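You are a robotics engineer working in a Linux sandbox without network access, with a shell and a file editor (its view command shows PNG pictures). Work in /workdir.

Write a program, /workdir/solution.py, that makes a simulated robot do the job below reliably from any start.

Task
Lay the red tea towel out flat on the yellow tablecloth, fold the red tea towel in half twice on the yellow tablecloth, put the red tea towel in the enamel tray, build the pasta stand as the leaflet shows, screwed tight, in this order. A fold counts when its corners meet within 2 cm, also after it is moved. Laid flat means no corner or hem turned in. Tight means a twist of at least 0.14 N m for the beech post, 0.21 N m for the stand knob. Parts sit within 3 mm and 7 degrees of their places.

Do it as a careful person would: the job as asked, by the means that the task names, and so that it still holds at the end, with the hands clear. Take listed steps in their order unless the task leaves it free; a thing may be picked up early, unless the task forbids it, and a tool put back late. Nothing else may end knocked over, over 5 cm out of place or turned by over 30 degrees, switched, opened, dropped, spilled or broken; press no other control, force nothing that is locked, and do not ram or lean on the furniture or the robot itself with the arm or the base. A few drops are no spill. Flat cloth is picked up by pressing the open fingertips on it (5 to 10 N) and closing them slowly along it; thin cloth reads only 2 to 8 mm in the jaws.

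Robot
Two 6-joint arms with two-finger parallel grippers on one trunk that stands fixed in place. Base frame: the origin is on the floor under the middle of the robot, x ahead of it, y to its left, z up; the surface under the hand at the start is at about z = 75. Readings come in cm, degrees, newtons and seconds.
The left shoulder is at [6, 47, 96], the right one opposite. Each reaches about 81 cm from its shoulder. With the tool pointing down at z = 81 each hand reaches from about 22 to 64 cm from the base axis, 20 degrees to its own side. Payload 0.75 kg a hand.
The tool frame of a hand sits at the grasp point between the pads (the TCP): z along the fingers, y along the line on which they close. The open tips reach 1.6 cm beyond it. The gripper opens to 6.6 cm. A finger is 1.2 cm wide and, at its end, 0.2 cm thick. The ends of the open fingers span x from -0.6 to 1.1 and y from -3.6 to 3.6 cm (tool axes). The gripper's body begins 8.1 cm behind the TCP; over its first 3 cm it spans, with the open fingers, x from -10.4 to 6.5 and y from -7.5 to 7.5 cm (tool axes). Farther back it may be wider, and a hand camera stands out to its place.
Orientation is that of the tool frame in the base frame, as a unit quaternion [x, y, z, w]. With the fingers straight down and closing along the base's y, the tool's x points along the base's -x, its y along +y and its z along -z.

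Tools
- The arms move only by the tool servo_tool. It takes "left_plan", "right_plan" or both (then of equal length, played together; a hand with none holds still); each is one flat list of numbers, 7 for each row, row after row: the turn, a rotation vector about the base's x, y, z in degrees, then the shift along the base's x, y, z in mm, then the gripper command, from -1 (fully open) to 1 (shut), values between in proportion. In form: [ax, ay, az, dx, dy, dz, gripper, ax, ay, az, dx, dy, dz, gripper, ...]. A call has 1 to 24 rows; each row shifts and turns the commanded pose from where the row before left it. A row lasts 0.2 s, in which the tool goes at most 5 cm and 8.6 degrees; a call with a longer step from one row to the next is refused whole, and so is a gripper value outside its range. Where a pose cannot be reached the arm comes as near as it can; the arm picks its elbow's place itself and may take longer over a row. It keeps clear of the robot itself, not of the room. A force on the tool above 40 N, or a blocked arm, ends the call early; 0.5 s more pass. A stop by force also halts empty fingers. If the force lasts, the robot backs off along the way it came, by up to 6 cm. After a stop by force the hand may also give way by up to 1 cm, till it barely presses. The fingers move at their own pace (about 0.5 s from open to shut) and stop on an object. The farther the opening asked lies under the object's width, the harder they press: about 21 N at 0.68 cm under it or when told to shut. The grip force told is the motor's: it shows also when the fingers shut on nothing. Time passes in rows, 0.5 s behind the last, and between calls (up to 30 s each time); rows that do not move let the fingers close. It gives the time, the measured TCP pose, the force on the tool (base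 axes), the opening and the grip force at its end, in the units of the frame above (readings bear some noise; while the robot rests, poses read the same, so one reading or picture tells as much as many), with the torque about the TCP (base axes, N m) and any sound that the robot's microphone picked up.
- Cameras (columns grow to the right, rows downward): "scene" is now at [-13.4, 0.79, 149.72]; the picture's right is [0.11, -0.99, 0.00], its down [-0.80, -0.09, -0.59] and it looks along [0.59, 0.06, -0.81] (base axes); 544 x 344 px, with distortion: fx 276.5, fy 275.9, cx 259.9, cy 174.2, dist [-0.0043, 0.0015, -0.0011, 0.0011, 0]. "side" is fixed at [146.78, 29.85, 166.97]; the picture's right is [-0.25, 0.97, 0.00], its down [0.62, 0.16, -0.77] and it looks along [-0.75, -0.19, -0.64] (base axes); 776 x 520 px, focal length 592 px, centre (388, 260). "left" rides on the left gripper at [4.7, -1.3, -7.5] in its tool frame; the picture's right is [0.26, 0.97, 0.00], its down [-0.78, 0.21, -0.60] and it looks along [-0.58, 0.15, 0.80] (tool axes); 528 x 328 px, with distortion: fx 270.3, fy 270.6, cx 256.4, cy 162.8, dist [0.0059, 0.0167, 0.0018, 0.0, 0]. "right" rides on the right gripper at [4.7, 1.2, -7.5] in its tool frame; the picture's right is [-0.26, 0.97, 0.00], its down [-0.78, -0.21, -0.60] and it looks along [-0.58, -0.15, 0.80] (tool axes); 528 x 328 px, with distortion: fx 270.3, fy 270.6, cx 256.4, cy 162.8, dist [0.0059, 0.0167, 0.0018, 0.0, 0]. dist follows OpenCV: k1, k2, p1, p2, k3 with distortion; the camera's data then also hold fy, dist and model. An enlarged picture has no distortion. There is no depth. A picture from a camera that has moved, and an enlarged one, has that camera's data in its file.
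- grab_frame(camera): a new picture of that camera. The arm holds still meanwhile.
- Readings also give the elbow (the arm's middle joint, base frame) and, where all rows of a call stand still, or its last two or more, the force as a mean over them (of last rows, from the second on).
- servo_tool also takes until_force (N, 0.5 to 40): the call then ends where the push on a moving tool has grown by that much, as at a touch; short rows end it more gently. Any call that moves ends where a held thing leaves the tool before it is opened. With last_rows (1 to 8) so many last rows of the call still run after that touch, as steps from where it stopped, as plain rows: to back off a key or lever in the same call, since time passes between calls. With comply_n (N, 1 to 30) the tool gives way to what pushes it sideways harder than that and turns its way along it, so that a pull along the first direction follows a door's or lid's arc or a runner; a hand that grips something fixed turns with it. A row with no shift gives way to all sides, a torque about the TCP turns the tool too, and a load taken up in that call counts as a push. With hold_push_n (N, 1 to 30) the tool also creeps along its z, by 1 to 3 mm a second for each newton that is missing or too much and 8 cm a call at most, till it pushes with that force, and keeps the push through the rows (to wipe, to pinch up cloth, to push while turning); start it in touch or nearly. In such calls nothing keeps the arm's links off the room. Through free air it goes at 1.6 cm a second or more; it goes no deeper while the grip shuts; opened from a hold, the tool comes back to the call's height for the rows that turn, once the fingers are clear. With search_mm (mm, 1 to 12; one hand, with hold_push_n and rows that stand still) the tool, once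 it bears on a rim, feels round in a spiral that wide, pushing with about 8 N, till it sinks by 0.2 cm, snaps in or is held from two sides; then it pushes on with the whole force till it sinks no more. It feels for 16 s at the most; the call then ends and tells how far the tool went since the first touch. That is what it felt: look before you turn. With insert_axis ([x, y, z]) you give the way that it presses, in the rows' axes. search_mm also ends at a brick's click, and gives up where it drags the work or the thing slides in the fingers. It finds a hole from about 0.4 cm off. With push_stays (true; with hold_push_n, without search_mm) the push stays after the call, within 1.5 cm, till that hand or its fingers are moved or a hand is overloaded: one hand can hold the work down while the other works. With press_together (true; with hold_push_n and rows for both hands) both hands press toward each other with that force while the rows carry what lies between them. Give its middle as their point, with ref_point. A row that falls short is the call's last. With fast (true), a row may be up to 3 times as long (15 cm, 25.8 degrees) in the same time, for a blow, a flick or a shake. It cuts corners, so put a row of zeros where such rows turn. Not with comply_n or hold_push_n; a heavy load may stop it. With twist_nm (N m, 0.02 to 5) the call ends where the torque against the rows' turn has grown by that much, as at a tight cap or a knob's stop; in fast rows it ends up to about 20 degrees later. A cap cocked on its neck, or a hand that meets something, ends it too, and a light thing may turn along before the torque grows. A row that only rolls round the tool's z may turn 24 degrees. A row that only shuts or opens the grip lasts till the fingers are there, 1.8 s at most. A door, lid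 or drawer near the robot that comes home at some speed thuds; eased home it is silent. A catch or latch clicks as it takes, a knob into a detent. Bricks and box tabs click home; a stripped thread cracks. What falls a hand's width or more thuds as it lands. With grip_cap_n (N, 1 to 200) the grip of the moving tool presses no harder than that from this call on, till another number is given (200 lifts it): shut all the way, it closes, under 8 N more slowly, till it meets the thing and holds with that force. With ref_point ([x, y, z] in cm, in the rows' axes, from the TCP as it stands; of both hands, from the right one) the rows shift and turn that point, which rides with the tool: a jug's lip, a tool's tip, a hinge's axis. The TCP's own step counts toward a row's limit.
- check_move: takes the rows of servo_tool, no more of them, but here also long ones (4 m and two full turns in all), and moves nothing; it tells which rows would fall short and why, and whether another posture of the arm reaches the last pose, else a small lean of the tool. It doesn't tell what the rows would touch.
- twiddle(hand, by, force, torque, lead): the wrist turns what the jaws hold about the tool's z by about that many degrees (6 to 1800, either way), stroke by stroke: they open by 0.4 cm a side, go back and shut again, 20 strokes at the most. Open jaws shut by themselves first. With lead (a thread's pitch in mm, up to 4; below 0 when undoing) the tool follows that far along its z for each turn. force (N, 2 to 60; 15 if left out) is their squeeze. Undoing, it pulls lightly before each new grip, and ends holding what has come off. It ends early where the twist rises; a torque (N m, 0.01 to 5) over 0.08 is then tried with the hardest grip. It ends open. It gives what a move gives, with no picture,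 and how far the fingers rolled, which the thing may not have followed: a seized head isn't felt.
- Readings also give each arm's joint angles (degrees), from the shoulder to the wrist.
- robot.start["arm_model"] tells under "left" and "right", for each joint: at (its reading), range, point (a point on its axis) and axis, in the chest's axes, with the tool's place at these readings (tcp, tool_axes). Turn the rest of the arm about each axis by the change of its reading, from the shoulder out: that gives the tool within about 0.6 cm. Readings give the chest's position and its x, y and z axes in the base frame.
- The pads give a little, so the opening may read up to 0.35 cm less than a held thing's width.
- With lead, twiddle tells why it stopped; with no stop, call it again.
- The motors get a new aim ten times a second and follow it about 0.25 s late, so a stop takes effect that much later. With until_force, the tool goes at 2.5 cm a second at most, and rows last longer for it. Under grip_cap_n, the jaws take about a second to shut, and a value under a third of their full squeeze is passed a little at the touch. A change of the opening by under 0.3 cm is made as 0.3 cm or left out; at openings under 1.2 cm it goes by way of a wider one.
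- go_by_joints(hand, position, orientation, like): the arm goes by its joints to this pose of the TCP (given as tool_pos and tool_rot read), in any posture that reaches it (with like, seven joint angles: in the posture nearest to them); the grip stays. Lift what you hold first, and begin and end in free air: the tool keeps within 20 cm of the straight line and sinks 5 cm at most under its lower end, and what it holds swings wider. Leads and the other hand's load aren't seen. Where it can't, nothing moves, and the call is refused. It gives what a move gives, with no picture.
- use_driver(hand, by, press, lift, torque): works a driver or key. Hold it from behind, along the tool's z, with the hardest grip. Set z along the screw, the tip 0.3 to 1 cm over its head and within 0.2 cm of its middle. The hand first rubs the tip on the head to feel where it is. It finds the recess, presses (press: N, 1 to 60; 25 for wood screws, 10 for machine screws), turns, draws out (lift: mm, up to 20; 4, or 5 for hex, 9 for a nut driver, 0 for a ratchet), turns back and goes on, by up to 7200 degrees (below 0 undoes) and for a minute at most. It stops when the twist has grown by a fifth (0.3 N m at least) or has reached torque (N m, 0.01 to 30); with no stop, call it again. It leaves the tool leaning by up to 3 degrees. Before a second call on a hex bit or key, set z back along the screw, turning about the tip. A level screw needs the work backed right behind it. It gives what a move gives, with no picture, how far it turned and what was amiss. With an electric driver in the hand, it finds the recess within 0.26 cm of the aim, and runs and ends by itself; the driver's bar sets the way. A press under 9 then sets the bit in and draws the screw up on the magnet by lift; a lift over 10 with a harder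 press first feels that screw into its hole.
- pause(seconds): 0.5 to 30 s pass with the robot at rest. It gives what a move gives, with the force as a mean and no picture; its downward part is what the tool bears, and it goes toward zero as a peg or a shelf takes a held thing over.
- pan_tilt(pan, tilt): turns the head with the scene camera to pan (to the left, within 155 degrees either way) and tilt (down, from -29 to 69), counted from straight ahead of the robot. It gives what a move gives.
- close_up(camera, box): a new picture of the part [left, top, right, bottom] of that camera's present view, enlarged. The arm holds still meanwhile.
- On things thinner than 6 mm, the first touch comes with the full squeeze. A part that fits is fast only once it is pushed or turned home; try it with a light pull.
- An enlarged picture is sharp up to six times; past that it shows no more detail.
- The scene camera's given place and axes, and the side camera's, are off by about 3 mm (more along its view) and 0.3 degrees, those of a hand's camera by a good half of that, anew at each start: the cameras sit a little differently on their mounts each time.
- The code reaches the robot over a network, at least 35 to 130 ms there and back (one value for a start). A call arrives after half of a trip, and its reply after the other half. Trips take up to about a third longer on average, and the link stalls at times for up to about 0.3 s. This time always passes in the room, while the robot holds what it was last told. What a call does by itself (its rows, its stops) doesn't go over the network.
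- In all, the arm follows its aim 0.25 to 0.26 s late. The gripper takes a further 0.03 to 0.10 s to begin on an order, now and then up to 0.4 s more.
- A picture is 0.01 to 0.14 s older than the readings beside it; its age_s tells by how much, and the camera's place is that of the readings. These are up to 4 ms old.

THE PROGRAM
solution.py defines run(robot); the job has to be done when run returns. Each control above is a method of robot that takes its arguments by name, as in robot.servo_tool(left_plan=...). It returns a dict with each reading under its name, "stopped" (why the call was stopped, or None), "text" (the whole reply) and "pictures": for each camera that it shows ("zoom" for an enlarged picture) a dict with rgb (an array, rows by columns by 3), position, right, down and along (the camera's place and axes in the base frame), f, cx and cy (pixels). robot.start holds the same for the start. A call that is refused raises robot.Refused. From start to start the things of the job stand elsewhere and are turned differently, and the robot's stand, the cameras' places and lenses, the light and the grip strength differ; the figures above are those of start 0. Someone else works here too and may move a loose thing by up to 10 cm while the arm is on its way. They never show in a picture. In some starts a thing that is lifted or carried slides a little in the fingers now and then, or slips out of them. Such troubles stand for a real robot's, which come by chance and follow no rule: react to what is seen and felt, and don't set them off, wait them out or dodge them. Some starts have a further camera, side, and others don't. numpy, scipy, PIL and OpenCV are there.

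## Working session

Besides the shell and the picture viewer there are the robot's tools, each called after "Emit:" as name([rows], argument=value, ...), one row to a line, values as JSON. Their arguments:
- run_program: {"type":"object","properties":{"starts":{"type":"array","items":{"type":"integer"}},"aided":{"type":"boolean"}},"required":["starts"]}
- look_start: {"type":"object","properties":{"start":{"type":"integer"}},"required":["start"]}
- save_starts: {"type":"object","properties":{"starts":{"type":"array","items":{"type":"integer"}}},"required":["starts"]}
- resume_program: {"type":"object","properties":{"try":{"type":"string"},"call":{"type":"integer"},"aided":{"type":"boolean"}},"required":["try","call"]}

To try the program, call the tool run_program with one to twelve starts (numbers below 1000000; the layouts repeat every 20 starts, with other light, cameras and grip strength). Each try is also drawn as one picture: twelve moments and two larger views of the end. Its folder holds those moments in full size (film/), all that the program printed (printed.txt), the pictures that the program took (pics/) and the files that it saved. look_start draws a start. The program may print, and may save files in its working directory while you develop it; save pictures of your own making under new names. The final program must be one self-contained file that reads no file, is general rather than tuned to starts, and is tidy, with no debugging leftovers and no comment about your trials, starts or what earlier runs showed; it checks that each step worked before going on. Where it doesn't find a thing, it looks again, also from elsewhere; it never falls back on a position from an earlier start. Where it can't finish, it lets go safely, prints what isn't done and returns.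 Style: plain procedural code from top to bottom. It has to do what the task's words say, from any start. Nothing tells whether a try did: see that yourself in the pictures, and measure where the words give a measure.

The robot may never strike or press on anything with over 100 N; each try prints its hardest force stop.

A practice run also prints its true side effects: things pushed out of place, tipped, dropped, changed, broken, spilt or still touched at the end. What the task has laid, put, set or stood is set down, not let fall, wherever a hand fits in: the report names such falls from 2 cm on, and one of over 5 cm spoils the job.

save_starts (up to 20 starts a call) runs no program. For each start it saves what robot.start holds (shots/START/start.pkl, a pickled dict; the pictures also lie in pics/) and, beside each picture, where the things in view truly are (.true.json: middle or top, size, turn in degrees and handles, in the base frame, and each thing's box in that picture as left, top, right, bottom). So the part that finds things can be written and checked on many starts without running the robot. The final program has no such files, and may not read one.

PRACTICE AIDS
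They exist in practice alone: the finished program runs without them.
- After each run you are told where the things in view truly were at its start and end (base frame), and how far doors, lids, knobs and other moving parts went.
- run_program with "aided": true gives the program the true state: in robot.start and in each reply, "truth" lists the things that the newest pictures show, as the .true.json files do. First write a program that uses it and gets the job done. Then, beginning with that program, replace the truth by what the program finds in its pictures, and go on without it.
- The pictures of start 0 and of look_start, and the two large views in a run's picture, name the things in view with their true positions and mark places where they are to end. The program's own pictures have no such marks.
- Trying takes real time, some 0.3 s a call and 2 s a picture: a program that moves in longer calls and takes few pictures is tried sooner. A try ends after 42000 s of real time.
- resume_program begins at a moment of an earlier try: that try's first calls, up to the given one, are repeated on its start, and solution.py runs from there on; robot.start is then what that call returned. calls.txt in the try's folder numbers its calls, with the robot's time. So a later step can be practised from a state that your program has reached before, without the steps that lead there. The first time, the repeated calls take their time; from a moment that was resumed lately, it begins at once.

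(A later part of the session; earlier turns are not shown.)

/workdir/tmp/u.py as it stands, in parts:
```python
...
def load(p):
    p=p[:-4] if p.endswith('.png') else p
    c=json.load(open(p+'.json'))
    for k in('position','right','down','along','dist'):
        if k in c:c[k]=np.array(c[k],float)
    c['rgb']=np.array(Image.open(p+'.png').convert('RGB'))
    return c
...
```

```bash
cd /workdir && for e in e9 e12 e16 e18 e19 e20 e13 e14; do echo "### $e"; cat src/$e.py; done; cat tmp/z.py tmp/v.py tmp/dry.py tmp/d1.py
```

```text
### e9

def run(robot):
    fresh(robot)
    m = tw('start'); tray = tray_in(m['pic']); S['tray'] = tray
    Y = 13.2
    move_tray(tray, (vec(tray[0][0], Y + 37.5 + 12, TABLE), 0))
    goal = rectangle(vec(43.5, Y + 13.5, TABLE), 0, TOWEL)
    pull_corner(matched(m['corners'], goal), goal, 0); aside()
    c = matched(tw('nr')['corners'], goal)
    v = unit(c[3] - c[0]); u = np.cross(v, UP); yaw = bearing(v)
    pinch(dict(right=(c[0] + 1.8 * u + 1.0 * v, yaw), left=(c[3] + 1.8 * u - 2.5 * v, yaw))); hs('pinched')
    span = apart(tips('left'), tips('right'))
    def edge(x, h, y=Y + 2.5): return (vec(x, y, 0), h, 90), (vec(x, y + span, 0), h, 90)
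    both([((tips('right'), 2, yaw), (tips('left'), 2, yaw)), edge(34, 14), edge(34, 28), edge(30, 36.5)], 3.5); hs('hang'); tw('hang', 1)
    both([edge(*s) for s in ((37, 36.5), (43, 36.5), (46, 36), (45.9, 35.5), (45, 30), (42, 24), (38, 18), (34, 12.5), (30, 8), (28, 4), (28, 3))], 14, fast=True)
    hs('laid'); let_go('left'); aside(); tw('laid', 1); checkpoint('laid')
    t = tc(); u = unit(at_height(t[1] - t[0], 0)); v = np.cross(UP, u); yaw = bearing(u)
    pinch(dict(left=(t[1] - 1.3 * u + 1.8 * v, yaw))); hs('pinched')
    span = 37.5 - 4.05 - 1.3 - 0.7
    r, l = tips('right'), tips('left')
    def turned(x, h, a, s=span, dx=0): return (vec(x + dx, Y + 4, 0), h + abs(dx) * 0 + 2.5 * (h > 20), 90 - a), (vec(x, Y + 4, 0) + s * heading(a), h, a)
    both([((r, 4, 90), (l, 2, yaw)), turned(27, 14, 0, span - 3), turned(28, 26, 15), turned(34, 26, 45), turned(42, 26, 70), turned(48, 25, 90)], 3); hs('hang2'); tw('hang2', 1)
    both([turned(48, 22.5, 90), turned(43, 18, 90, dx=-1), turned(35, 10, 90, dx=-2), turned(27.5, 2.5, 90, dx=-2.7)]); hs('down2'); tw('down2', 1)
    let_go('left', 'right'); aside('right'); aside()
    m = tw('flat', 1); checkpoint('flat')
### e12

def run(robot):
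    again(robot, 31); Y = 13.2
    span = apart(tips('left'), tips('right')) + 0.8
    def edge(x, h, y=2.0, dx=0, dh=0): return (vec(x, Y + y, 0), h, 90), (vec(x + dx, Y + y + span, 0), h + dh, 90)
    path = ((25, 37.5, 0), (35, 37.5, 1.2), (45, 37.5, 2.4), (50, 37.2, 3), (50, 34.5, 3), (47, 27, 3), (43, 20, 3), (38, 14, 3), (34, 9, 3), (31, 5, 2.5), (29, 3.5, 2.5), (28.9, 3.5, 2.5))
    both([edge(*path[0], dx=-1)], 1.5); call('pause', seconds=1.0); hs('start')
    both([edge(*s, dx=-1) for s in path[1:]], 14.5, fast=True)
    let_go('left', 'right'); aside('right'); aside(); tw('laid', 1); checkpoint('laid')
    if truth('tea towel')['lies_open'] < 0.93: return
    t = tc(); far = (t[1] + t[2]) / 2; u = heading(bearing(t[2] - t[1]) - 90)
    if far[0] < 61.5:
        slide(far - 3 * u, vec(62.5 - 3, Y + 13.8, 0), bearing(u), -bearing(u)); aside(); tw('flat', 1)
    checkpoint('flat')
    c = tc(); v = unit(at_height(c[3] - c[0], 0)); u = np.cross(v, UP); yaw = bearing(v)
    if not pinch(dict(right=(c[0] + INSET * u + 1.0 * v, yaw), left=(c[3] + INSET * u - 1.5 * v, yaw))): return hs('empty')
    hs('pinched')
    span = apart(tips('left'), tips('right')); inset = (tips('right') - c[0]) @ v
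    if not both([((tips('right'), 2, yaw), (tips('left'), 2, yaw)), edge(27.5, 12, 1.5), edge(27, 23.5, 1.5), edge(27, 18, 1.5), edge(28, 15, 1.5)]): return hs('lost')
    hs('back'); tw('back', 1); checkpoint('back')
    t = tc(); v = unit(at_height(t[2] - t[1], 0)); u = np.cross(v, UP); yaw = bearing(v)
    o = (t[1] + t[2]) / 2 - (27.1 / 2 - inset) * v
    def over(d, h): return (o - d * u, h, yaw), (o - d * u + span * v, h, yaw)
    both([over(13, 12), over(8.5, 8), over(BITE, 3.5)], 2); both([over(BITE, 3)], 1); hs('over'); tw('over', 1)
    let_go('left', 'right'); aside('right'); aside(); m = tw('fold1', 1); checkpoint('fold1')
    c = matched(m['corners'], rectangle(m['corners'].mean(0), 0, (19, 27)))
    v = unit(c[2] + c[3] - c[0] - c[1])
    a, b = 0.45 * c[0] + 0.55 * c[1], 0.45 * c[3] + 0.55 * c[2]
    w = norm(b - a); mid = (a + b) / 2
    drag(a + INSET * v, v, [(mid + d * v, z) for d, z in ((-6, 5), (-1, 8), (4, 7), (w / 2 - BITE, 3.5))]); aside()
    tw('fold2', 1); checkpoint('fold2')
### e16

def held(point, h, yaw, lean, toward=90):
    R = rot(lean * heading(toward - 90)) @ tool(yaw)
    return at_height(point, TABLE + h) - R @ FINGERTIP, R
def go(*steps, step=2.5, **o): return carry({hand: [s[k] for s in steps] for k, hand in enumerate(('right', 'left'))}, step, **o)
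def fold1(bias=0.0, taut=0.7):
    c = tc(); v = unit(at_height(c[2] - c[1], 0)); u = np.cross(v, UP); yaw = bearing(v)
    mid = (c[1] + c[2]) / 2 - (18.85 + bias) * u
    out = places(see_towel()['outline']); line = (out[abs((out - mid) @ u) < 3] - mid) @ v
    a, b = mid + (line[line < 0].max() + 1.3) * v, mid + (line[line > 0].min() - 1.3) * v
    log(a, b)
    if not pinch(dict(right=(a, yaw - 12), left=(b, yaw)), OPEN): return hs('empty'), tw('empty', 1)
    hs('pinched'); tw('pinched')
    r, l = tips('right'), tips('left'); span = apart(r, l) + taut; l = r + span * unit(l - r)
    if not both([((r, 2, yaw - 12), (l, 2, yaw)), ((r, 22, yaw), (l, 21, yaw))], 3): return hs('lost')
    hs('up'); tw('up', 1)
    def bar(x, y, h, a, lean): return held(vec(x, y, 0), h, a, lean, 76), held(vec(x, y, 0) + span * heading(a), h + 0.5 * (lean / 70) ** 2, a, 12 * (1 - a / 90), 90)
    if not go(bar(33, 18, 22, 60, 45), bar(28, 23, 22, 35, 55), bar(25.5, 30.3, 21, 10, 75)): return hs('lost')
    go(bar(25.5, 30.3, 20, 10, 75), step=1); hs('turned'); tw('turned', 1)
    go(bar(25.5, 25, 16, 9, 62), bar(25.5, 20, 10, 6, 48), bar(25.5, 16.5, 5.5, 2, 35), bar(25.5, 15, 3.2, 0, 28), step=14, fast=True); hs('down'); tw('down', 1)
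    let_go('left', 'right', width=3); aside(*HANDS); tw('fold1', 1); checkpoint('fold1')
    return True
def fold2(taut=0.8):
    c = tc()
    u = unit(at_height(c[2] + c[3] - c[1] - c[0], 0)); v = np.cross(UP, u); yaw = bearing(v)
    mid = (c[1] + c[2]) / 2
    m = see_towel(); out = places(m['outline']); line = out[abs((out - mid) @ u) < 1.5]
    a, b = mid + (((line - mid) @ v).min() + 0.9) * v, mid + (((line - mid) @ v).max() - 2.8) * v
    log(mid, a, b)
    if not pinch(dict(right=(a, yaw - 10)), OPEN): return hs('empty')
    hs('pinchedr'); tw('pinchedr', 1)
    if not pinch(dict(left=(b, yaw)), 5): return hs('empty')
    hs('pinched2'); tw('pinched2', 1)
    r, l = tips('right'), tips('left'); l = l + taut * v
    def at(dx, h, dr=0): return (r + dx * u, h + dr, yaw), (l + dx * u, h, yaw)
    if not both([at(0, 2), at(4, 15, 1.5)], 2.5): return hs('lost')
    hs('up2'); tw('up2', 1)
    both([at(4, 13), at(1, 10.5, -.5), at(-3.5, 7, -.5), at(-7.5, 4.2, -.7), at(-10, 3, -.7)], 2.5); hs('down2'); tw('down2', 1)
    let_go('left', 'right', width=3.5); aside(*HANDS); tw('fold2', 1); checkpoint('fold2')
def run(robot):
    again(robot, 51); tw('flat')
    fold1() is True and fold2()
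### e18

def held(point, h, yaw, lean, toward=90):
    R = rot(lean * heading(toward - 90)) @ tool(yaw)
    return at_height(point, TABLE + h) - R @ FINGERTIP, R
def go(*steps, step=2.5, **o): return carry({hand: [s[k] for s in steps] for k, hand in enumerate(('right', 'left'))}, step, **o)
def fold1(bias=0.0, taut=0.7):
    c = tc(); v = unit(at_height(c[2] - c[1], 0)); u = np.cross(v, UP); yaw = bearing(v)
    mid = (c[1] + c[2]) / 2 - (18.85 + bias) * u
    out = places(see_towel()['outline']); line = (out[abs((out - mid) @ u) < 3] - mid) @ v
    a, b = mid + (line[line < 0].max() + 1.3) * v, mid + (line[line > 0].min() - 1.3) * v
    log(a, b)
    if not pinch(dict(right=(a, yaw - 12), left=(b, yaw)), OPEN): return hs('empty'), tw('empty', 1)
    hs('pinched'); tw('pinched')
    r, l = tips('right'), tips('left'); span = apart(r, l) + taut; l = r + span * unit(l - r)
    if not both([((r, 2, yaw - 12), (l, 2, yaw)), ((r, 22, yaw), (l, 21, yaw))], 3): return hs('lost')
    hs('up'); tw('up', 1)
    def bar(x, y, h, a, lean): return held(vec(x, y, 0), h, a, lean, 76), held(vec(x, y, 0) + span * heading(a), h + 0.5 * (lean / 70) ** 2, a, 12 * (1 - a / 90), 90)
    if not go(bar(33, 18, 22, 60, 45), bar(28, 23, 22, 35, 55), bar(25.5, 30.3, 21, 10, 75)): return hs('lost')
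    go(bar(25.5, 30.3, 20, 10, 75), step=1); hs('turned'); tw('turned', 1)
    go(bar(25.5, 25, 16, 9, 62), bar(25.5, 20, 10, 6, 48), bar(25.5, 16.5, 5.5, 2, 35), bar(25.5, 15, 3.2, 0, 28), step=14, fast=True); hs('down'); tw('down', 1)
    let_go('left', 'right', width=3); aside(*HANDS); tw('fold1', 1); checkpoint('fold1')
    return True
def fold2(taut=0.8):
    c = tc()
    u = unit(at_height(c[2] + c[3] - c[1] - c[0], 0)); v = np.cross(UP, u); yaw = bearing(v)
    mid = c.mean(0)
    m = see_towel(); out = places(m['outline']); line = out[abs((out - mid) @ u) < 1.5]
    a, b = mid + (((line - mid) @ v).min() + 1.2) * v, mid + (((line - mid) @ v).max() - 2.3) * v
    log(mid, a, b)
    if not pinch(dict(right=(a, yaw - 10)), OPEN): return hs('empty')
    hs('pinchedr'); sv('pinchedr')
    r = tips('right')
    for h, d in ((5, 0.6), (9, 2.4)):
        if not carry({'right': [fingertips('right', r + d * v, h, yaw)]}): return hs('lost')
        hs('fin'); tw('fin', 1)
    checkpoint('fin')
    hover(dict(left=(b, yaw)), OPEN); sv('hover'); bear(['left'], 5, [OPEN] * 4); bear(['left'], 5, [4, 1.5, 0, 0], stays=False)
    hs('pinched2'); tw('pinched2', 1)
    l = tips('left') + taut * v
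    def at(dx, h, dr=0): return (r + dx * u, h + dr, yaw), (l + dx * u, h, yaw)
    if not both([((r + 2 * v, 9, yaw), (l, 2, yaw)), at(0, 10), at(0, 15, 0.5)], 2.5): return hs('lost')
    hs('up2'); tw('up2', 1)
    both([at(9, 15, 0.5)], 2); call('pause', seconds=0.6)
    both([at(3, 13), at(-3, 8.5, -.5), at(-8, 4.5, -.7), at(-10, 3, -.7)], 14, fast=True); hs('down2'); tw('down2', 1)
    let_go('left', 'right', width=3.5); aside(*HANDS); tw('fold2', 1); checkpoint('fold2')
def run(robot):
    again(robot, 51); log('wall', time.time()); tw('flat')
    fold1() is True and fold2()
    log('wall', time.time())
### e19

def fold1(drop=4.5, short=5.8):
    c = tc(); v = unit(at_height(c[2] - c[1], 0)); u = np.cross(v, UP); yaw = bearing(v)
    a, b = c[0] + 1.3 * v, c[3] - 0.5 * u - 1.7 * v
    if not gather(dict(right=(a, u), left=(b, u)), 1, 5.2, 0.6): return hs('empty'), tw('empty', 1)
    hs('pinched'); tw('pinched', 1)
    r, l = tips('right'), tips('left'); span = apart(r, l) + 0.5; inset = (r - c[0]) @ v
    def bar(x, y, h, a): return (vec(x, y, 0), h, max(a, 8)), (vec(x, y, 0) + span * heading(a), h, a)
    if not both([((r, 2, yaw), (l, 2, yaw)), bar(33, 15, 14, 90), bar(34, 15, 28, 90), bar(32, 17, 36, 85)], 3.5): return hs('lost')
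    X = 26
    if not both([bar(30, 21, 36, 60), bar(27.5, 25, 36, 30), bar(X, 27, 36, 10), bar(X, 28.5, 36, 0)], 3): return hs('lost')
    call('pause', seconds=1); hs('turned'); tw('turned', 1)
    both([bar(X, 29, 34, 0)], 1)
    both([bar(X, y, h, 0) for y, h in ((27, 32), (24, 29), (20, 24.5), (16, 19.5), (13, 15), (12, 13))], 4.8); hs('half'); tw('half', 1); checkpoint('half')
    t = tc(); w = unit(at_height(t[2] - t[1], 0)); n = np.cross(UP, w); o = t[1] + inset * w
    def over(d, h): p = o - d * n; return bar(p[0], p[1], h, bearing(w))
    both([over(15, 11.5), over(11, 9), over(8, 6.8), over(short, drop)], 2); both([over(short, drop)], 1); hs('over'); tw('over', 1)
    let_go(*HANDS); rise(HANDS, TABLE + 10); aside(*HANDS); tw('fold1', 1); checkpoint('fold1')
    return True
def fold2(drop=4.5, short=6.0):
    t = tc(); m = see_towel(); out = places(m['outline'])
    u = unit(at_height(t[2] + t[3] - t[1] - t[0], 0)); v = np.cross(UP, u); yaw = bearing(v)
    o = (t[0] + t[1]) / 2; side = (out[abs((out - o) @ u - 4) < 2] - o) @ v
    a, b = o + (side.min() + 2.8) * v, o - 1.5 * v
    a, b = (p + (((out[abs((out - p) @ v) < 1] - p) @ u).min() - 0.2) * u for p in (a, b)); log(a, b)
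    if not gather(dict(right=(a, u), left=(b, u)), 2): return hs('empty')
    hs('pinched2'); tw('pinched2', 1)
    r, l = tips('right'), tips('left'); span = apart(r, l) + 0.4; inset = (o - l) @ v
    def bar(x, y, h, a=90): return (vec(x, y, 0), h, a), (vec(x, y, 0) + span * heading(a), h, a)
    Y = 16
    if not both([((r, 2, yaw), (l, 2, yaw)), bar(33, Y, 12), bar(32, Y, 21), bar(25, Y, 26)], 3): return hs('lost')
    call('pause', seconds=0.7); hs('hang2'); tw('hang2', 1)
    both([bar(25, Y, 24)], 1)
    both([bar(x, Y, h) for x, h in ((28, 22), (32, 18.5), (36.5, 14), (41, 9.5), (42, 8.5))], 4.8); hs('half2'); tw('half2', 1); checkpoint('half2')
    t = tc(); k = (t[2] + t[3]) / 2; m = see_towel(); out = places(m['outline'])
    near = out[(out[:, 0] < k[0] + 2) & (out[:, 1] < k[1] - 2) & (out[:, 1] > k[1] - 15)]; a = 90 - np.degrees(np.arctan(np.polyfit(near[:, 1], near[:, 0], 1)[0])); log('a', a)
    a = np.clip(a, 82, 98); w = heading(a); n = heading(a - 90); o = k - (inset + span) * w
    def over(d, h): p = o + d * n; return bar(p[0], p[1], h, a)
    both([over(12, 8), over(9, 6.8), over(short, drop)], 2); both([over(short, drop)], 1); hs('over2'); tw('over2', 1)
    let_go(*HANDS); rise(HANDS, TABLE + 10); aside(*HANDS); tw('fold2', 1); checkpoint('fold2')
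def run(robot):
    again(robot, 51); tw('flat')
    fold1() is True and fold2()
### e20

def fold2(drop=4.8, short=5.0):
    t = tc(); m = see_towel(); out = places(m['outline'])
    u = unit(at_height(t[2] + t[3] - t[1] - t[0], 0)); v = np.cross(UP, u); yaw = bearing(v)
    o = (t[0] + t[1]) / 2; side = (out[abs((out - o) @ u - 4) < 2] - o) @ v
    a, b = o + (side.min() + 2.8) * v, o - 2.0 * v
    a, b = (p + (((out[abs((out - p) @ v) < 1] - p) @ u).min() - 0.2) * u for p in (a, b)); log(a, b)
    if not gather(dict(right=(a, u), left=(b, u)), 2, 5.7, 0.5): return hs('empty')
    hs('pinched2'); tw('pinched2', 1)
    r, l = tips('right'), tips('left'); span = apart(r, l) + 0.4; inset = (o - l) @ v
    def bar(x, y, h, a=90): return (vec(x, y, 0), h, a), (vec(x, y, 0) + span * heading(a), h, a)
    Y = 15.5
    if not both([((r, 2, yaw), (l, 2, yaw)), bar(31, Y, 12), bar(28, Y, 21), bar(20.5, Y, 25)], 3): return hs('lost')
    call('pause', seconds=0.7); hs('hang2'); tw('hang2', 1)
    both([bar(20.5, Y, 19.5)], 1.5); hs('gap'); tw('gap', 1)
    both([bar(x, Y, h) for x, h in ((27, 19), (33, 17), (39, 13.5), (44, 10.5))], 3); hs('half2'); tw('half2', 1); checkpoint('half2')
    t = tc(); k = (t[2] + t[3]) / 2; m = see_towel(); out = places(m['outline'])
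    near = out[(out[:, 0] < k[0] + 2) & (out[:, 1] < k[1] - 2) & (out[:, 1] > k[1] - 15)]; a = 90 - np.degrees(np.arctan(np.polyfit(near[:, 1], near[:, 0], 1)[0])); log('a', a)
    a = np.clip(a, 82, 98); w = heading(a); n = heading(a - 90); o = k - (inset + span) * w
    def over(d, h): p = o + d * n; return bar(p[0], p[1], h, a)
    both([over(13, 10.8), over(10, 10), over(8, 8.7), over(6.3, 7), over(short, drop)], 2); both([over(short, drop)], 1); hs('over2'); tw('over2', 1)
    let_go(*HANDS); rise(HANDS, TABLE + 10); aside(*HANDS); tw('fold2', 1); checkpoint('fold2')
def run(robot):
    again(robot, 90); tw('fold1'); t = tc()
    stroke(t[3] + vec(-3, -12, 0), t[2] - t[3]); tw('s1'); t = tc()
    stroke(t[0] + vec(3.5, -3.5, 0), t[1] - t[0] - vec(0.3, 0, 0)); aside('left'); tw('s2', 1); checkpoint('s2')
    fold2()
### e13

def run(robot):
    again(robot, 51); Y = 13.2
    def edge(x, h, y=2.0, dx=0, dh=0): return (vec(x, Y + y, 0), h, 90), (vec(x + dx, Y + y + span, 0), h + dh, 90)
    tw('flat')
    c = tc(); v = unit(at_height(c[3] - c[0], 0)); u = np.cross(v, UP); yaw = bearing(v)
    if not pinch(dict(right=(c[0] + INSET * u + 1.0 * v, yaw), left=(c[3] + INSET * u - 1.5 * v, yaw))): return hs('empty')
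    hs('pinched')
    span = apart(tips('left'), tips('right')); inset = (tips('right') - c[0]) @ v
    if not both([((tips('right'), 2, yaw), (tips('left'), 2, yaw)), edge(31, 12), edge(28, 26), edge(26, 35)], 3.5): return hs('lost')
    both([edge(26, 34.5)], 1); call('pause', seconds=1); hs('hang'); tw('hang', 1)
    both([edge(28, 33), edge(33, 28), edge(44, 17.5), edge(44, 15)], 2); hs('half'); tw('half', 1); checkpoint('half')
    t = tc(); v = unit(at_height(t[2] - t[1], 0)); u = np.cross(v, UP); yaw = bearing(v)
    o = (t[1] + t[2]) / 2 - (27.1 / 2 - inset) * v
    def over(d, h): return (o + d * u, h, yaw), (o + d * u + span * v, h, yaw)
    both([over(14, 11.5), over(9, 7), over(BITE, 3.2)], 2); both([over(BITE, 3)], 1); hs('over'); tw('over', 1)
    let_go('left', 'right'); aside('right'); aside(); m = tw('fold1', 1); checkpoint('fold1')
    t = tc(); a, b = (t[0] + t[1]) / 2, (t[2] + t[3]) / 2; v = unit(at_height(b - a, 0)); u = np.cross(v, UP); yaw = bearing(u)
    p = (a + b) / 2 + 8 * u
    if not pinch(dict(left=(p, yaw))): return hs('empty')
    hs('pinched')
    def one(*path): return carry({'left': [fingertips('left', p + d * v, h, yaw) for d, h in path]}, 2)
    one((0, 2), (-5, 15)); hs('up'); tw('up', 1)
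    one((-4, 12.5), (0, 8.5), (6, 3)); hs('down'); tw('down', 1)
    let_go('left'); aside(); m = tw('fold2', 1); checkpoint('fold2')
### e14

def one(p, v, yaw, *path, step=2): return carry({'left': [fingertips('left', p + d * v, h, yaw) for d, h in path]}, step)
def run(robot):
    again(robot, 68); Y = 13.2
    span = apart(tips('left'), tips('right')) + 0.3; inset = 1.2
    tw('half')
    t = tc(); v = unit(at_height(t[2] - t[1], 0)); u = np.cross(v, UP); yaw = bearing(v)
    o = (t[1] + t[2]) / 2 - (27.1 / 2 - inset) * v
    def over(d, h): return (o + d * u, h, yaw), (o + d * u + span * v, h, yaw)
    both([over(14, 12), over(9, 8), over(BITE, 5.2)], 2); both([over(BITE, 5)], 1); hs('over'); tw('over')
    let_go('left', 'right', width=6.5, lift=3); aside('right'); aside(); m = tw('fold1', 1); checkpoint('fold1')
    t = tc(); v = unit(at_height(t[2] - t[1], 0)); u = np.cross(v, UP)
    c = matched(m['corners'], rectangle(m['corners'].mean(0), 0, (19, 27)))
    e = (c[2] + c[3]) / 2 - 0.7 * u
    yaw = gather(e, -v); hs('gathered'); tw('gathered', 1)
    p = at_height(e, 0)
    one(p, v, yaw, (-4.7, 2), (-7, 12), (-4, 22), (0, 24.5), step=3); call('pause', seconds=1); hs('hang'); tw('hang', 1)
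    one(p, v, yaw, (-1.5, 23), (-6, 18.5), (-13, 12.5), (-13, 10.5)); hs('half'); tw('half2', 1)
    t = tc(); q = (t[0] + t[1]) / 2; q = p + ((q - p) @ v) * v
    one(q, v, yaw, (-9, 8), (-4.7, 5)); hs('over'); tw('over2')
    let_go('left', width=6.5, lift=3); aside(); m = tw('fold2', 1); checkpoint('fold2')
import sys;sys.path.insert(0,'/workdir/tmp')
from u import *
# z.py COLS W pattern x0,x1,y0,y1 [run]: crops of kept scene pictures round a table area (side pictures: centre crop)
run=sys.argv[5] if len(sys.argv)>5 else sorted(glob.glob('/workdir/runs/*'))[-1]
fs=sorted({f for p in sys.argv[3].split(',') for f in glob.glob(f'{run}/pic_{p}.pkl')})
fs=fs or sorted(glob.glob(f'{run}/pic_*.pkl'))[-2:]
x0,x1,y0,y1=map(float,sys.argv[4].split(','));W=int(sys.argv[2]);ims=[]
for f in fs:
    p=pickle.load(open(f,'rb'))
    if isinstance(p,dict):
        P=np.array([(x,y,z) for x in(x0,x1) for y in(y0,y1) for z in (75,79)]);c=(P-p['eye'])@p['axes'];px=np.c_[p['cx']+p['f']*c[:,0]/c[:,2],p['cy']+p['f']*c[:,1]/c[:,2]]
        a=np.maximum(px.min(0),0).astype(int);b=px.max(0).astype(int);im=p['rgb'][a[1]:b[1],a[0]:b[0]]
    else:
        h,w=p.shape[:2];im=p[int(.2*h):int(.8*h),int(.2*w):int(.7*w)]
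    s=min(W/im.shape[1],.8*W/im.shape[0]);im=cv2.resize(im,None,fx=s,fy=s,interpolation=cv2.INTER_CUBIC);o=np.zeros((int(.8*W)+1,W+1,3),np.uint8);o[:im.shape[0],:im.shape[1]]=im
    cv2.putText(o,os.path.basename(f)[4:-4],(3,14),0,.5,(0,0,255),1,cv2.LINE_AA);ims.append(o)
show(ims,int(sys.argv[1]))
import sys;sys.path.insert(0,'/workdir/tmp')
from u import *
# v.py COLS W [pattern] [run]: kept pictures of the last run
run=sys.argv[4] if len(sys.argv)>4 else sorted(glob.glob('/workdir/runs/*'))[-1]
pats=(sys.argv[3] if len(sys.argv)>3 else '*').split(',')
fs=sorted({f for p in pats for f in glob.glob(f'{run}/pic_{p}.pkl')})
ims=[]
for f in fs:
    p=pickle.load(open(f,'rb'));W=int(sys.argv[2])
    im=p['rgb'] if isinstance(p,dict) else p
    im=cv2.resize(im,(W,int(im.shape[0]*W/im.shape[1])),interpolation=cv2.INTER_AREA if W<im.shape[1] else cv2.INTER_LINEAR)
    cv2.putText(im,os.path.basename(f)[4:-4],(3,14),0,.5,(0,0,255),1,cv2.LINE_AA);ims.append(im)
show(ims,int(sys.argv[1]))
# dry run of solution.py against a kinematic stand-in (reach check only)
import sys,pickle,numpy as np,os
os.chdir('/tmp');ns={};exec(compile(open('/workdir/solution.py').read(),'s','exec'),ns)
st=pickle.load(open('/workdir/shots/0/start.pkl','rb'))
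class R: start=st
ns['setup'](R);ns['mount_cameras'](st);globals().update(ns)
def follow_(ways,openings=None,rest=1,free=True,**o):
    for h,w in ways.items():
        w=np.array([S['q'][h],*w]);S['q'][h]=w[-1]
        print(h,len(w),'maxstep',abs(np.diff(w,axis=0)).max(0).round(0),'lo',w.min(0).round(0),'hi',w.max(0).round(0),tips(h).round(1))
    return dict(stopped=None)
ns['follow']=follow_
exec(open('/workdir/tmp/dry.py').read())
yaw=90;r=vec(29,14.7,0);l=vec(29,39.5,0);span=25.2
travel(dict(right=fingertips('right',r,.8,90),left=fingertips('left',l,.8,90)))
def bar(x, y, h, a): return (vec(x, y, 0), h, max(a, 8)), (vec(x, y, 0) + span * heading(a), h, a)
X=26
for b in [bar(33, 15, 14, 90), bar(34, 15, 28, 90), bar(32, 17, 36, 85),bar(30, 21, 36, 60), bar(27.5, 25, 36, 30), bar(X, 27, 36, 10), bar(X, 28.5, 36, 0),bar(X, 29, 34, 0)]+[bar(X, y, h, 0) for y, h in ((27, 32), (24, 29), (20, 24.5), (16, 19.5), (13, 15), (12, 13),(16,11.5),(20,9),(25,4.5))]:
    both([b]);print('   lean',[round(angle(pose(h)[1][:,2],-UP)) for h in HANDS])
```

```bash
cd /workdir && ls runs start0 start0/pics shots/0 shots/0/pics; cat runs/037_start0/printed.txt | head -30; cat start0/pics/000_scene.json | head -50
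```

```text
runs:
002_start0
003_start0
004_start0
004_start4
005_start0
006_start3
007_start3
008_start0
009_start2
009_start3
009_start6
009_start7
009_start9
010_start2
011_start0
012_start0
013_start0
014_start0
015_start0
016_start0
017_start0
018_start0
019_start0
020_start0
021_start0
022_start0
023_start0
024_start0
025_start0
026_start0
027_start0
028_start0
029_start0
030_start0
031_start0
032_start0
033_start0
034_start0
035_start0
036_start0
037_start0

shots/0:
pics
start.pkl

shots/0/pics:
000_left.json
000_left.png
000_left.true.json
000_right.json
000_right.png
000_right.true.json
000_scene.json
000_scene.png
000_scene.true.json
000_side.json
000_side.png
000_side.true.json

start0:
pics

start0/pics:
000_left.json
000_left.png
000_right.json
000_right.png
000_scene.json
000_scene.png
000_side.json
000_side.png
{"position": [-13.4, 0.79, 149.72], "right": [0.1074, -0.9942, 0.0], "down": [-0.8013, -0.0866, -0.592], "along": [0.5886, 0.0636, -0.8059], "f": 276.5, "cx": 259.9, "cy": 174.2, "fy": 275.9, "dist": [-0.0043, 0.0015, -0.0011, 0.0011, 0], "model": "radial", "age_s": 0.045}
```

View /workdir/start0/pics/000_side.png

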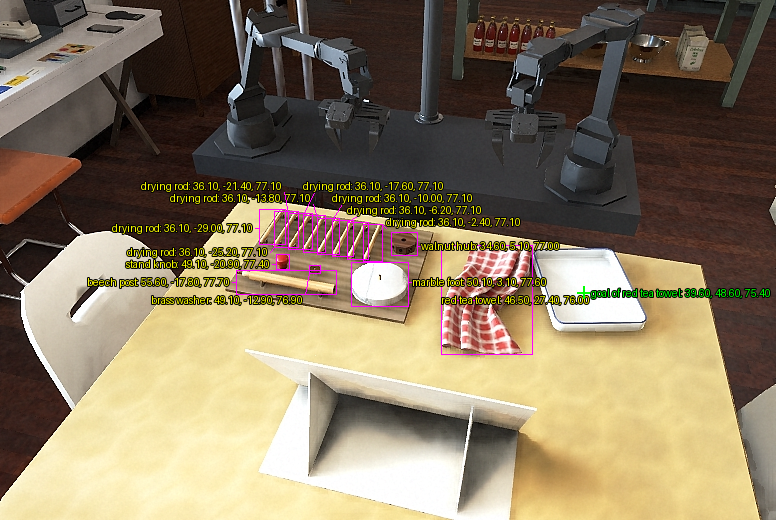

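```bash
cd /workdir
python3 - <<'E'
import json
t=json.load(open('shots/0/pics/000_scene.true.json'))
t=t['things'] if isinstance(t,dict) else t
seen=set()
for o in t:
    if o['name'] in seen: continue
    seen.add(o['name']); print(o)
E
cat tmp/u.py; ls runs/011_start0 | head -30; cat runs/011_start0/log.txt | head; tail -5 runs/037_start0/calls.txt
```

```text
{'name': 'red tea towel', 'centre': [46.5, 27.4, 76.0], 'corners': [[64.1, 20.2, 75.1], [61.5, 36.3, 75.1], [29.7, 35.8, 77.9], [28.4, 21.3, 75.1]], 'top_z': 78.5, 'own_corners': [[29.7, 34.5, 75.1], [28.4, 21.3, 75.1], [63.8, 21.8, 75.1], [61.5, 36.3, 75.1]], 'lies_open': 0.51, 'box': [162, 118, 231, 202]}
{'name': 'yellow tablecloth', 'top': [58.6, 16.1, 75.0], 'size': [119.0, 72.0], 'yaw': -90.0}
{'name': 'towel tray', 'top': [39.6, 48.6, 75.4], 'size': [18.9, 24.4], 'yaw': -75.0}
{'name': 'marble foot', 'centre': [50.1, 3.1, 77.6], 'size': [13.0, 13.0, 3.4], 'yaw': -90.0, 'tilt': 0, 'foot_top_z': [75.9, 79.3], 'box': [254, 135, 291, 167]}
{'name': 'walnut hub', 'centre': [34.6, 5.1, 77.0], 'size': [5.9, 5.9, 2.2], 'yaw': -90.0, 'tilt': 0, 'foot_top_z': [75.9, 78.1], 'box': [252, 177, 272, 197]}
{'name': 'brass washer', 'centre': [49.1, -12.9, 76.9], 'size': [2.6, 2.6, 0.4], 'yaw': -90.0, 'tilt': 0, 'foot_top_z': [76.7, 77.1], 'box': [315, 153, 323, 160]}
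{'name': 'drying rod', 'centre': [36.1, -2.4, 77.1], 'size': [1.0, 1.0, 14.5], 'yaw': -90.0, 'tilt': 90, 'foot_top_z': [76.5, 77.6], 'box': [283, 166, 289, 205]}
{'name': 'beech post', 'centre': [55.6, -17.8, 77.7], 'size': [2.2, 2.2, 23.7], 'yaw': 0.0, 'tilt': 90, 'foot_top_z': [76.6, 78.8], 'box': [299, 136, 367, 147]}
{'name': 'stand knob', 'centre': [49.1, -20.9, 77.4], 'size': [3.0, 3.0, 3.1], 'yaw': -90.0, 'tilt': 0, 'foot_top_z': [75.9, 79.0], 'box': [338, 151, 348, 162]}
import json,pickle,numpy as np,cv2,glob,os
from PIL import Image
def load(p):
    p=p[:-4] if p.endswith('.png') else p
    c=json.load(open(p+'.json'))
    for k in('position','right','down','along','dist'):
        if k in c:c[k]=np.array(c[k],float)
    c['rgb']=np.array(Image.open(p+'.png').convert('RGB'))
    return c
def proj(c,P):
    P=np.asarray(P,float);d=P-c['position']
    z=d@c['along'];x=d@c['right']/z;y=d@c['down']/z
    if 'dist' in c:
        k1,k2,p1,p2,k3=c['dist'];r2=x*x+y*y;s=1+k1*r2+k2*r2**2+k3*r2**3
        x,y=x*s+2*p1*x*y+p2*(r2+2*x*x),y*s+p1*(r2+2*y*y)+2*p2*x*y
    return np.stack([c['cx']+c['f']*x,c['cy']+c.get('fy',c['f'])*y],-1)
def top(c,x0,x1,y0,y1,z,s):
    X,Y=np.meshgrid(np.arange(x1,x0,-1/s),np.arange(y1,y0,-1/s),indexing='ij')
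    uv=proj(c,np.stack([X,Y,np.full_like(X,z)],-1)).astype(np.float32)
    return cv2.remap(c['rgb'],uv[...,0]-.5,uv[...,1]-.5,cv2.INTER_LINEAR)
def grid(im,x0,x1,y0,y1,s,step=10):
    im=im.copy()
    for x in range(int(np.ceil(x0/step))*step,int(x1),step):
        r=int((x1-x)*s);cv2.line(im,(0,r),(im.shape[1],r),(0,120,255),1);cv2.putText(im,str(x),(2,r-2),0,.4,(0,0,255),1)
    for y in range(int(np.ceil(y0/step))*step,int(y1),step):
        r=int((y1-y)*s);cv2.line(im,(r,0),(r,im.shape[0]),(0,120,255),1);cv2.putText(im,str(y),(r+2,12),0,.4,(0,0,255),1)
    return im
def show(ims,cols=2,out='/workdir/tmp/m.png',W=None):
    if W: ims=[cv2.resize(i,(W,int(i.shape[0]*W/i.shape[1])),interpolation=cv2.INTER_AREA if W<i.shape[1] else cv2.INTER_LINEAR) for i in ims]
    H=max(i.shape[0] for i in ims);W=max(i.shape[1] for i in ims)
    rows=(len(ims)+cols-1)//cols
    M=np.zeros((H*rows,W*cols,3),np.uint8)
    for k,i in enumerate(ims):
        if i.ndim==2:i=np.dstack([i]*3)
        M[(k//cols)*H:(k//cols)*H+i.shape[0],(k%cols)*W:(k%cols)*W+i.shape[1]]=i
    Image.fromarray(M).save(out)
def lib(*files):
    ns={}
    for f in files: exec(compile(open(f'/workdir/src/{f}.py').read(),f,'exec'),ns)
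    return ns
def overlay(ns,pic,shapes,covers=(),col=(0,255,0),im=None,s=1):
    if im is None: im=cv2.resize(pic['rgb'],None,fx=s,fy=s,interpolation=cv2.INTER_LINEAR)
    _,px,_=ns['edges'](pic,shapes,covers)
    for u in px: cv2.circle(im,tuple(int(v) for v in np.round(((u+.5)*s-.5)*16)),10,col,-1,cv2.LINE_AA,4)
    return im
def fit_params(ns,pics,fn,x0,sig,widths=(6,4,3,2,2,1.5),covers=None):
    """fn(x,k)->shapes for picture k"""
    from scipy.optimize import least_squares
    x=np.array(x0,float);sig=np.array(sig,float)
    def raw(pic,shapes):
        h=ns['hidden'];ins=ns['inside']
        ns['hidden']=lambda p,e,s:np.zeros(len(p),bool);ns['inside']=lambda pic,px,m=0:np.ones(len(px),bool)
        q={k:v for k,v in pic.items() if k!='blind'}
        r=ns['edges'](q,shapes);ns['hidden']=h;ns['inside']=ins
        return r
    for w in widths:
        A=[];b=[];W=[]
        for k,pic in enumerate(pics):
            sh=fn(x,k);P,px,n=ns['edges'](pic,sh,covers[k] if covers else ())
            if len(P)<3: continue
            off=np.arange(-2*w,2*w+.01,.25)
            st,sl=ns['edge_strength'](pic,px[:,None]+off[:,None]*n[:,None],n[:,None])
            sl=cv2.GaussianBlur(sl,(7,1),1.5)
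            pk=(sl>=np.roll(sl,1,1))&(sl>=np.roll(sl,-1,1));pk[:,[0,-1]]=0
            bi=np.argmax(pk*st*np.exp(-.5*(off/w)**2),1);g=off[bi];wt=(pk*st)[np.arange(len(P)),bi]**2/(1+(2*g/w)**2)
            from scipy.spatial import cKDTree
            J=np.zeros((len(P),len(x)))
            for j in range(len(x)):
                d=np.zeros(len(x));d[j]=sig[j]*.002
                P2,px2,_=raw(pic,fn(x+d,k));dist,i=cKDTree(P2).query(P)
                J[:,j]=np.where(dist<.02,((px2[i]-px)*n).sum(1)/d[j],0)
            A.append(J);b.append(g);W.append(wt)
        A,b,W=np.vstack(A),np.concatenate(b),np.concatenate(W)
        H=A.T@(A*W[:,None])+np.diag(1/sig**2)
        x+=np.linalg.solve(H,A.T@(W*b)-(x-x0)/sig**2)
    return x,np.sqrt(np.diag(np.linalg.inv(H))),np.sqrt((W*b*b).sum()/W.sum())
calls.txt
cp_cal.pkl
film
film.png
log.txt
pic_0053_start.pkl
pic_0059_h.pkl
pic_0061_h.pkl
pic_0062_lifted.pkl
pic_0064_moved.pkl
pic_0070_a.pkl
pic_0083_b.pkl
pic_0096_c.pkl
pics
printed.txt
solution.py
[10#15] {'foot': array([50.53,  3.31, 75.9 ]), 'hub': array([34.94,  5.34, 75.9 ]), 'washer': array([ 49.54, -12.74,  76.7 ]), 'knob': array([ 49.56, -20.79,  75.9 ]), 'post': array([56.07, -5.74, 77.7 ]), 'rod 0': array([ 36.48, -13.71,  77.1 ]), 'rod 1': array([36.48, -9.9 , 77.1 ]), 'rod 2': array([ 36.46, -17.52,  77.1 ]), 'rod 3': array([36.49, -6.08, 77.1 ]), 'rod 4': array([ 36.42, -25.14,  77.1 ]), 'rod 5': array([ 36.42, -21.33,  77.1 ]), 'rod 6': array([36.55, -2.27, 77.1 ]), 'rod 7': array([ 36.34, -28.93,  77.1 ])}
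[52#29] left 7 [ 0.42  0.14  0.06 -1.9   0.98  2.37  0.63  0.06 -0.12  0.49 -0.5  -0.24 -0.12  0.01] 0.64
[110#50] right 7 [ 0.43 -0.46  0.02 -1.26 -1.    1.32  0.08  0.25  0.06 -0.13  0.29  0.15 -0.24  0.04] 0.68
[122#52] checkpoint cal
[122#53] start {'own_corners': [[29.7, 34.5, 75.1], [28.4, 21.3, 75.1], [63.8, 21.8, 75.1], [61.5, 36.3, 75.1]], 'lies_open': 0.51, 'top_z': 78.5}
[128#56] above [29.61 23.05 76.79] [ 0.8 -0.6  2. ]
[130#57] pressed [29.67 22.99 76.62] [-0.57  0.11 11.16] 
[134#58] shut [29.76 23.06 76.59] [0.94 0.43 9.6 ] 0.18 20.4
[134#58] time_s: 134.4
left_tool_pos: [29.24, 22.39, 76.85]
130 215.1 s servo_tool
131 216.5 s servo_tool
132 220.6 s servo_tool
133 220.7 s close_up
134 220.8 s close_up
```

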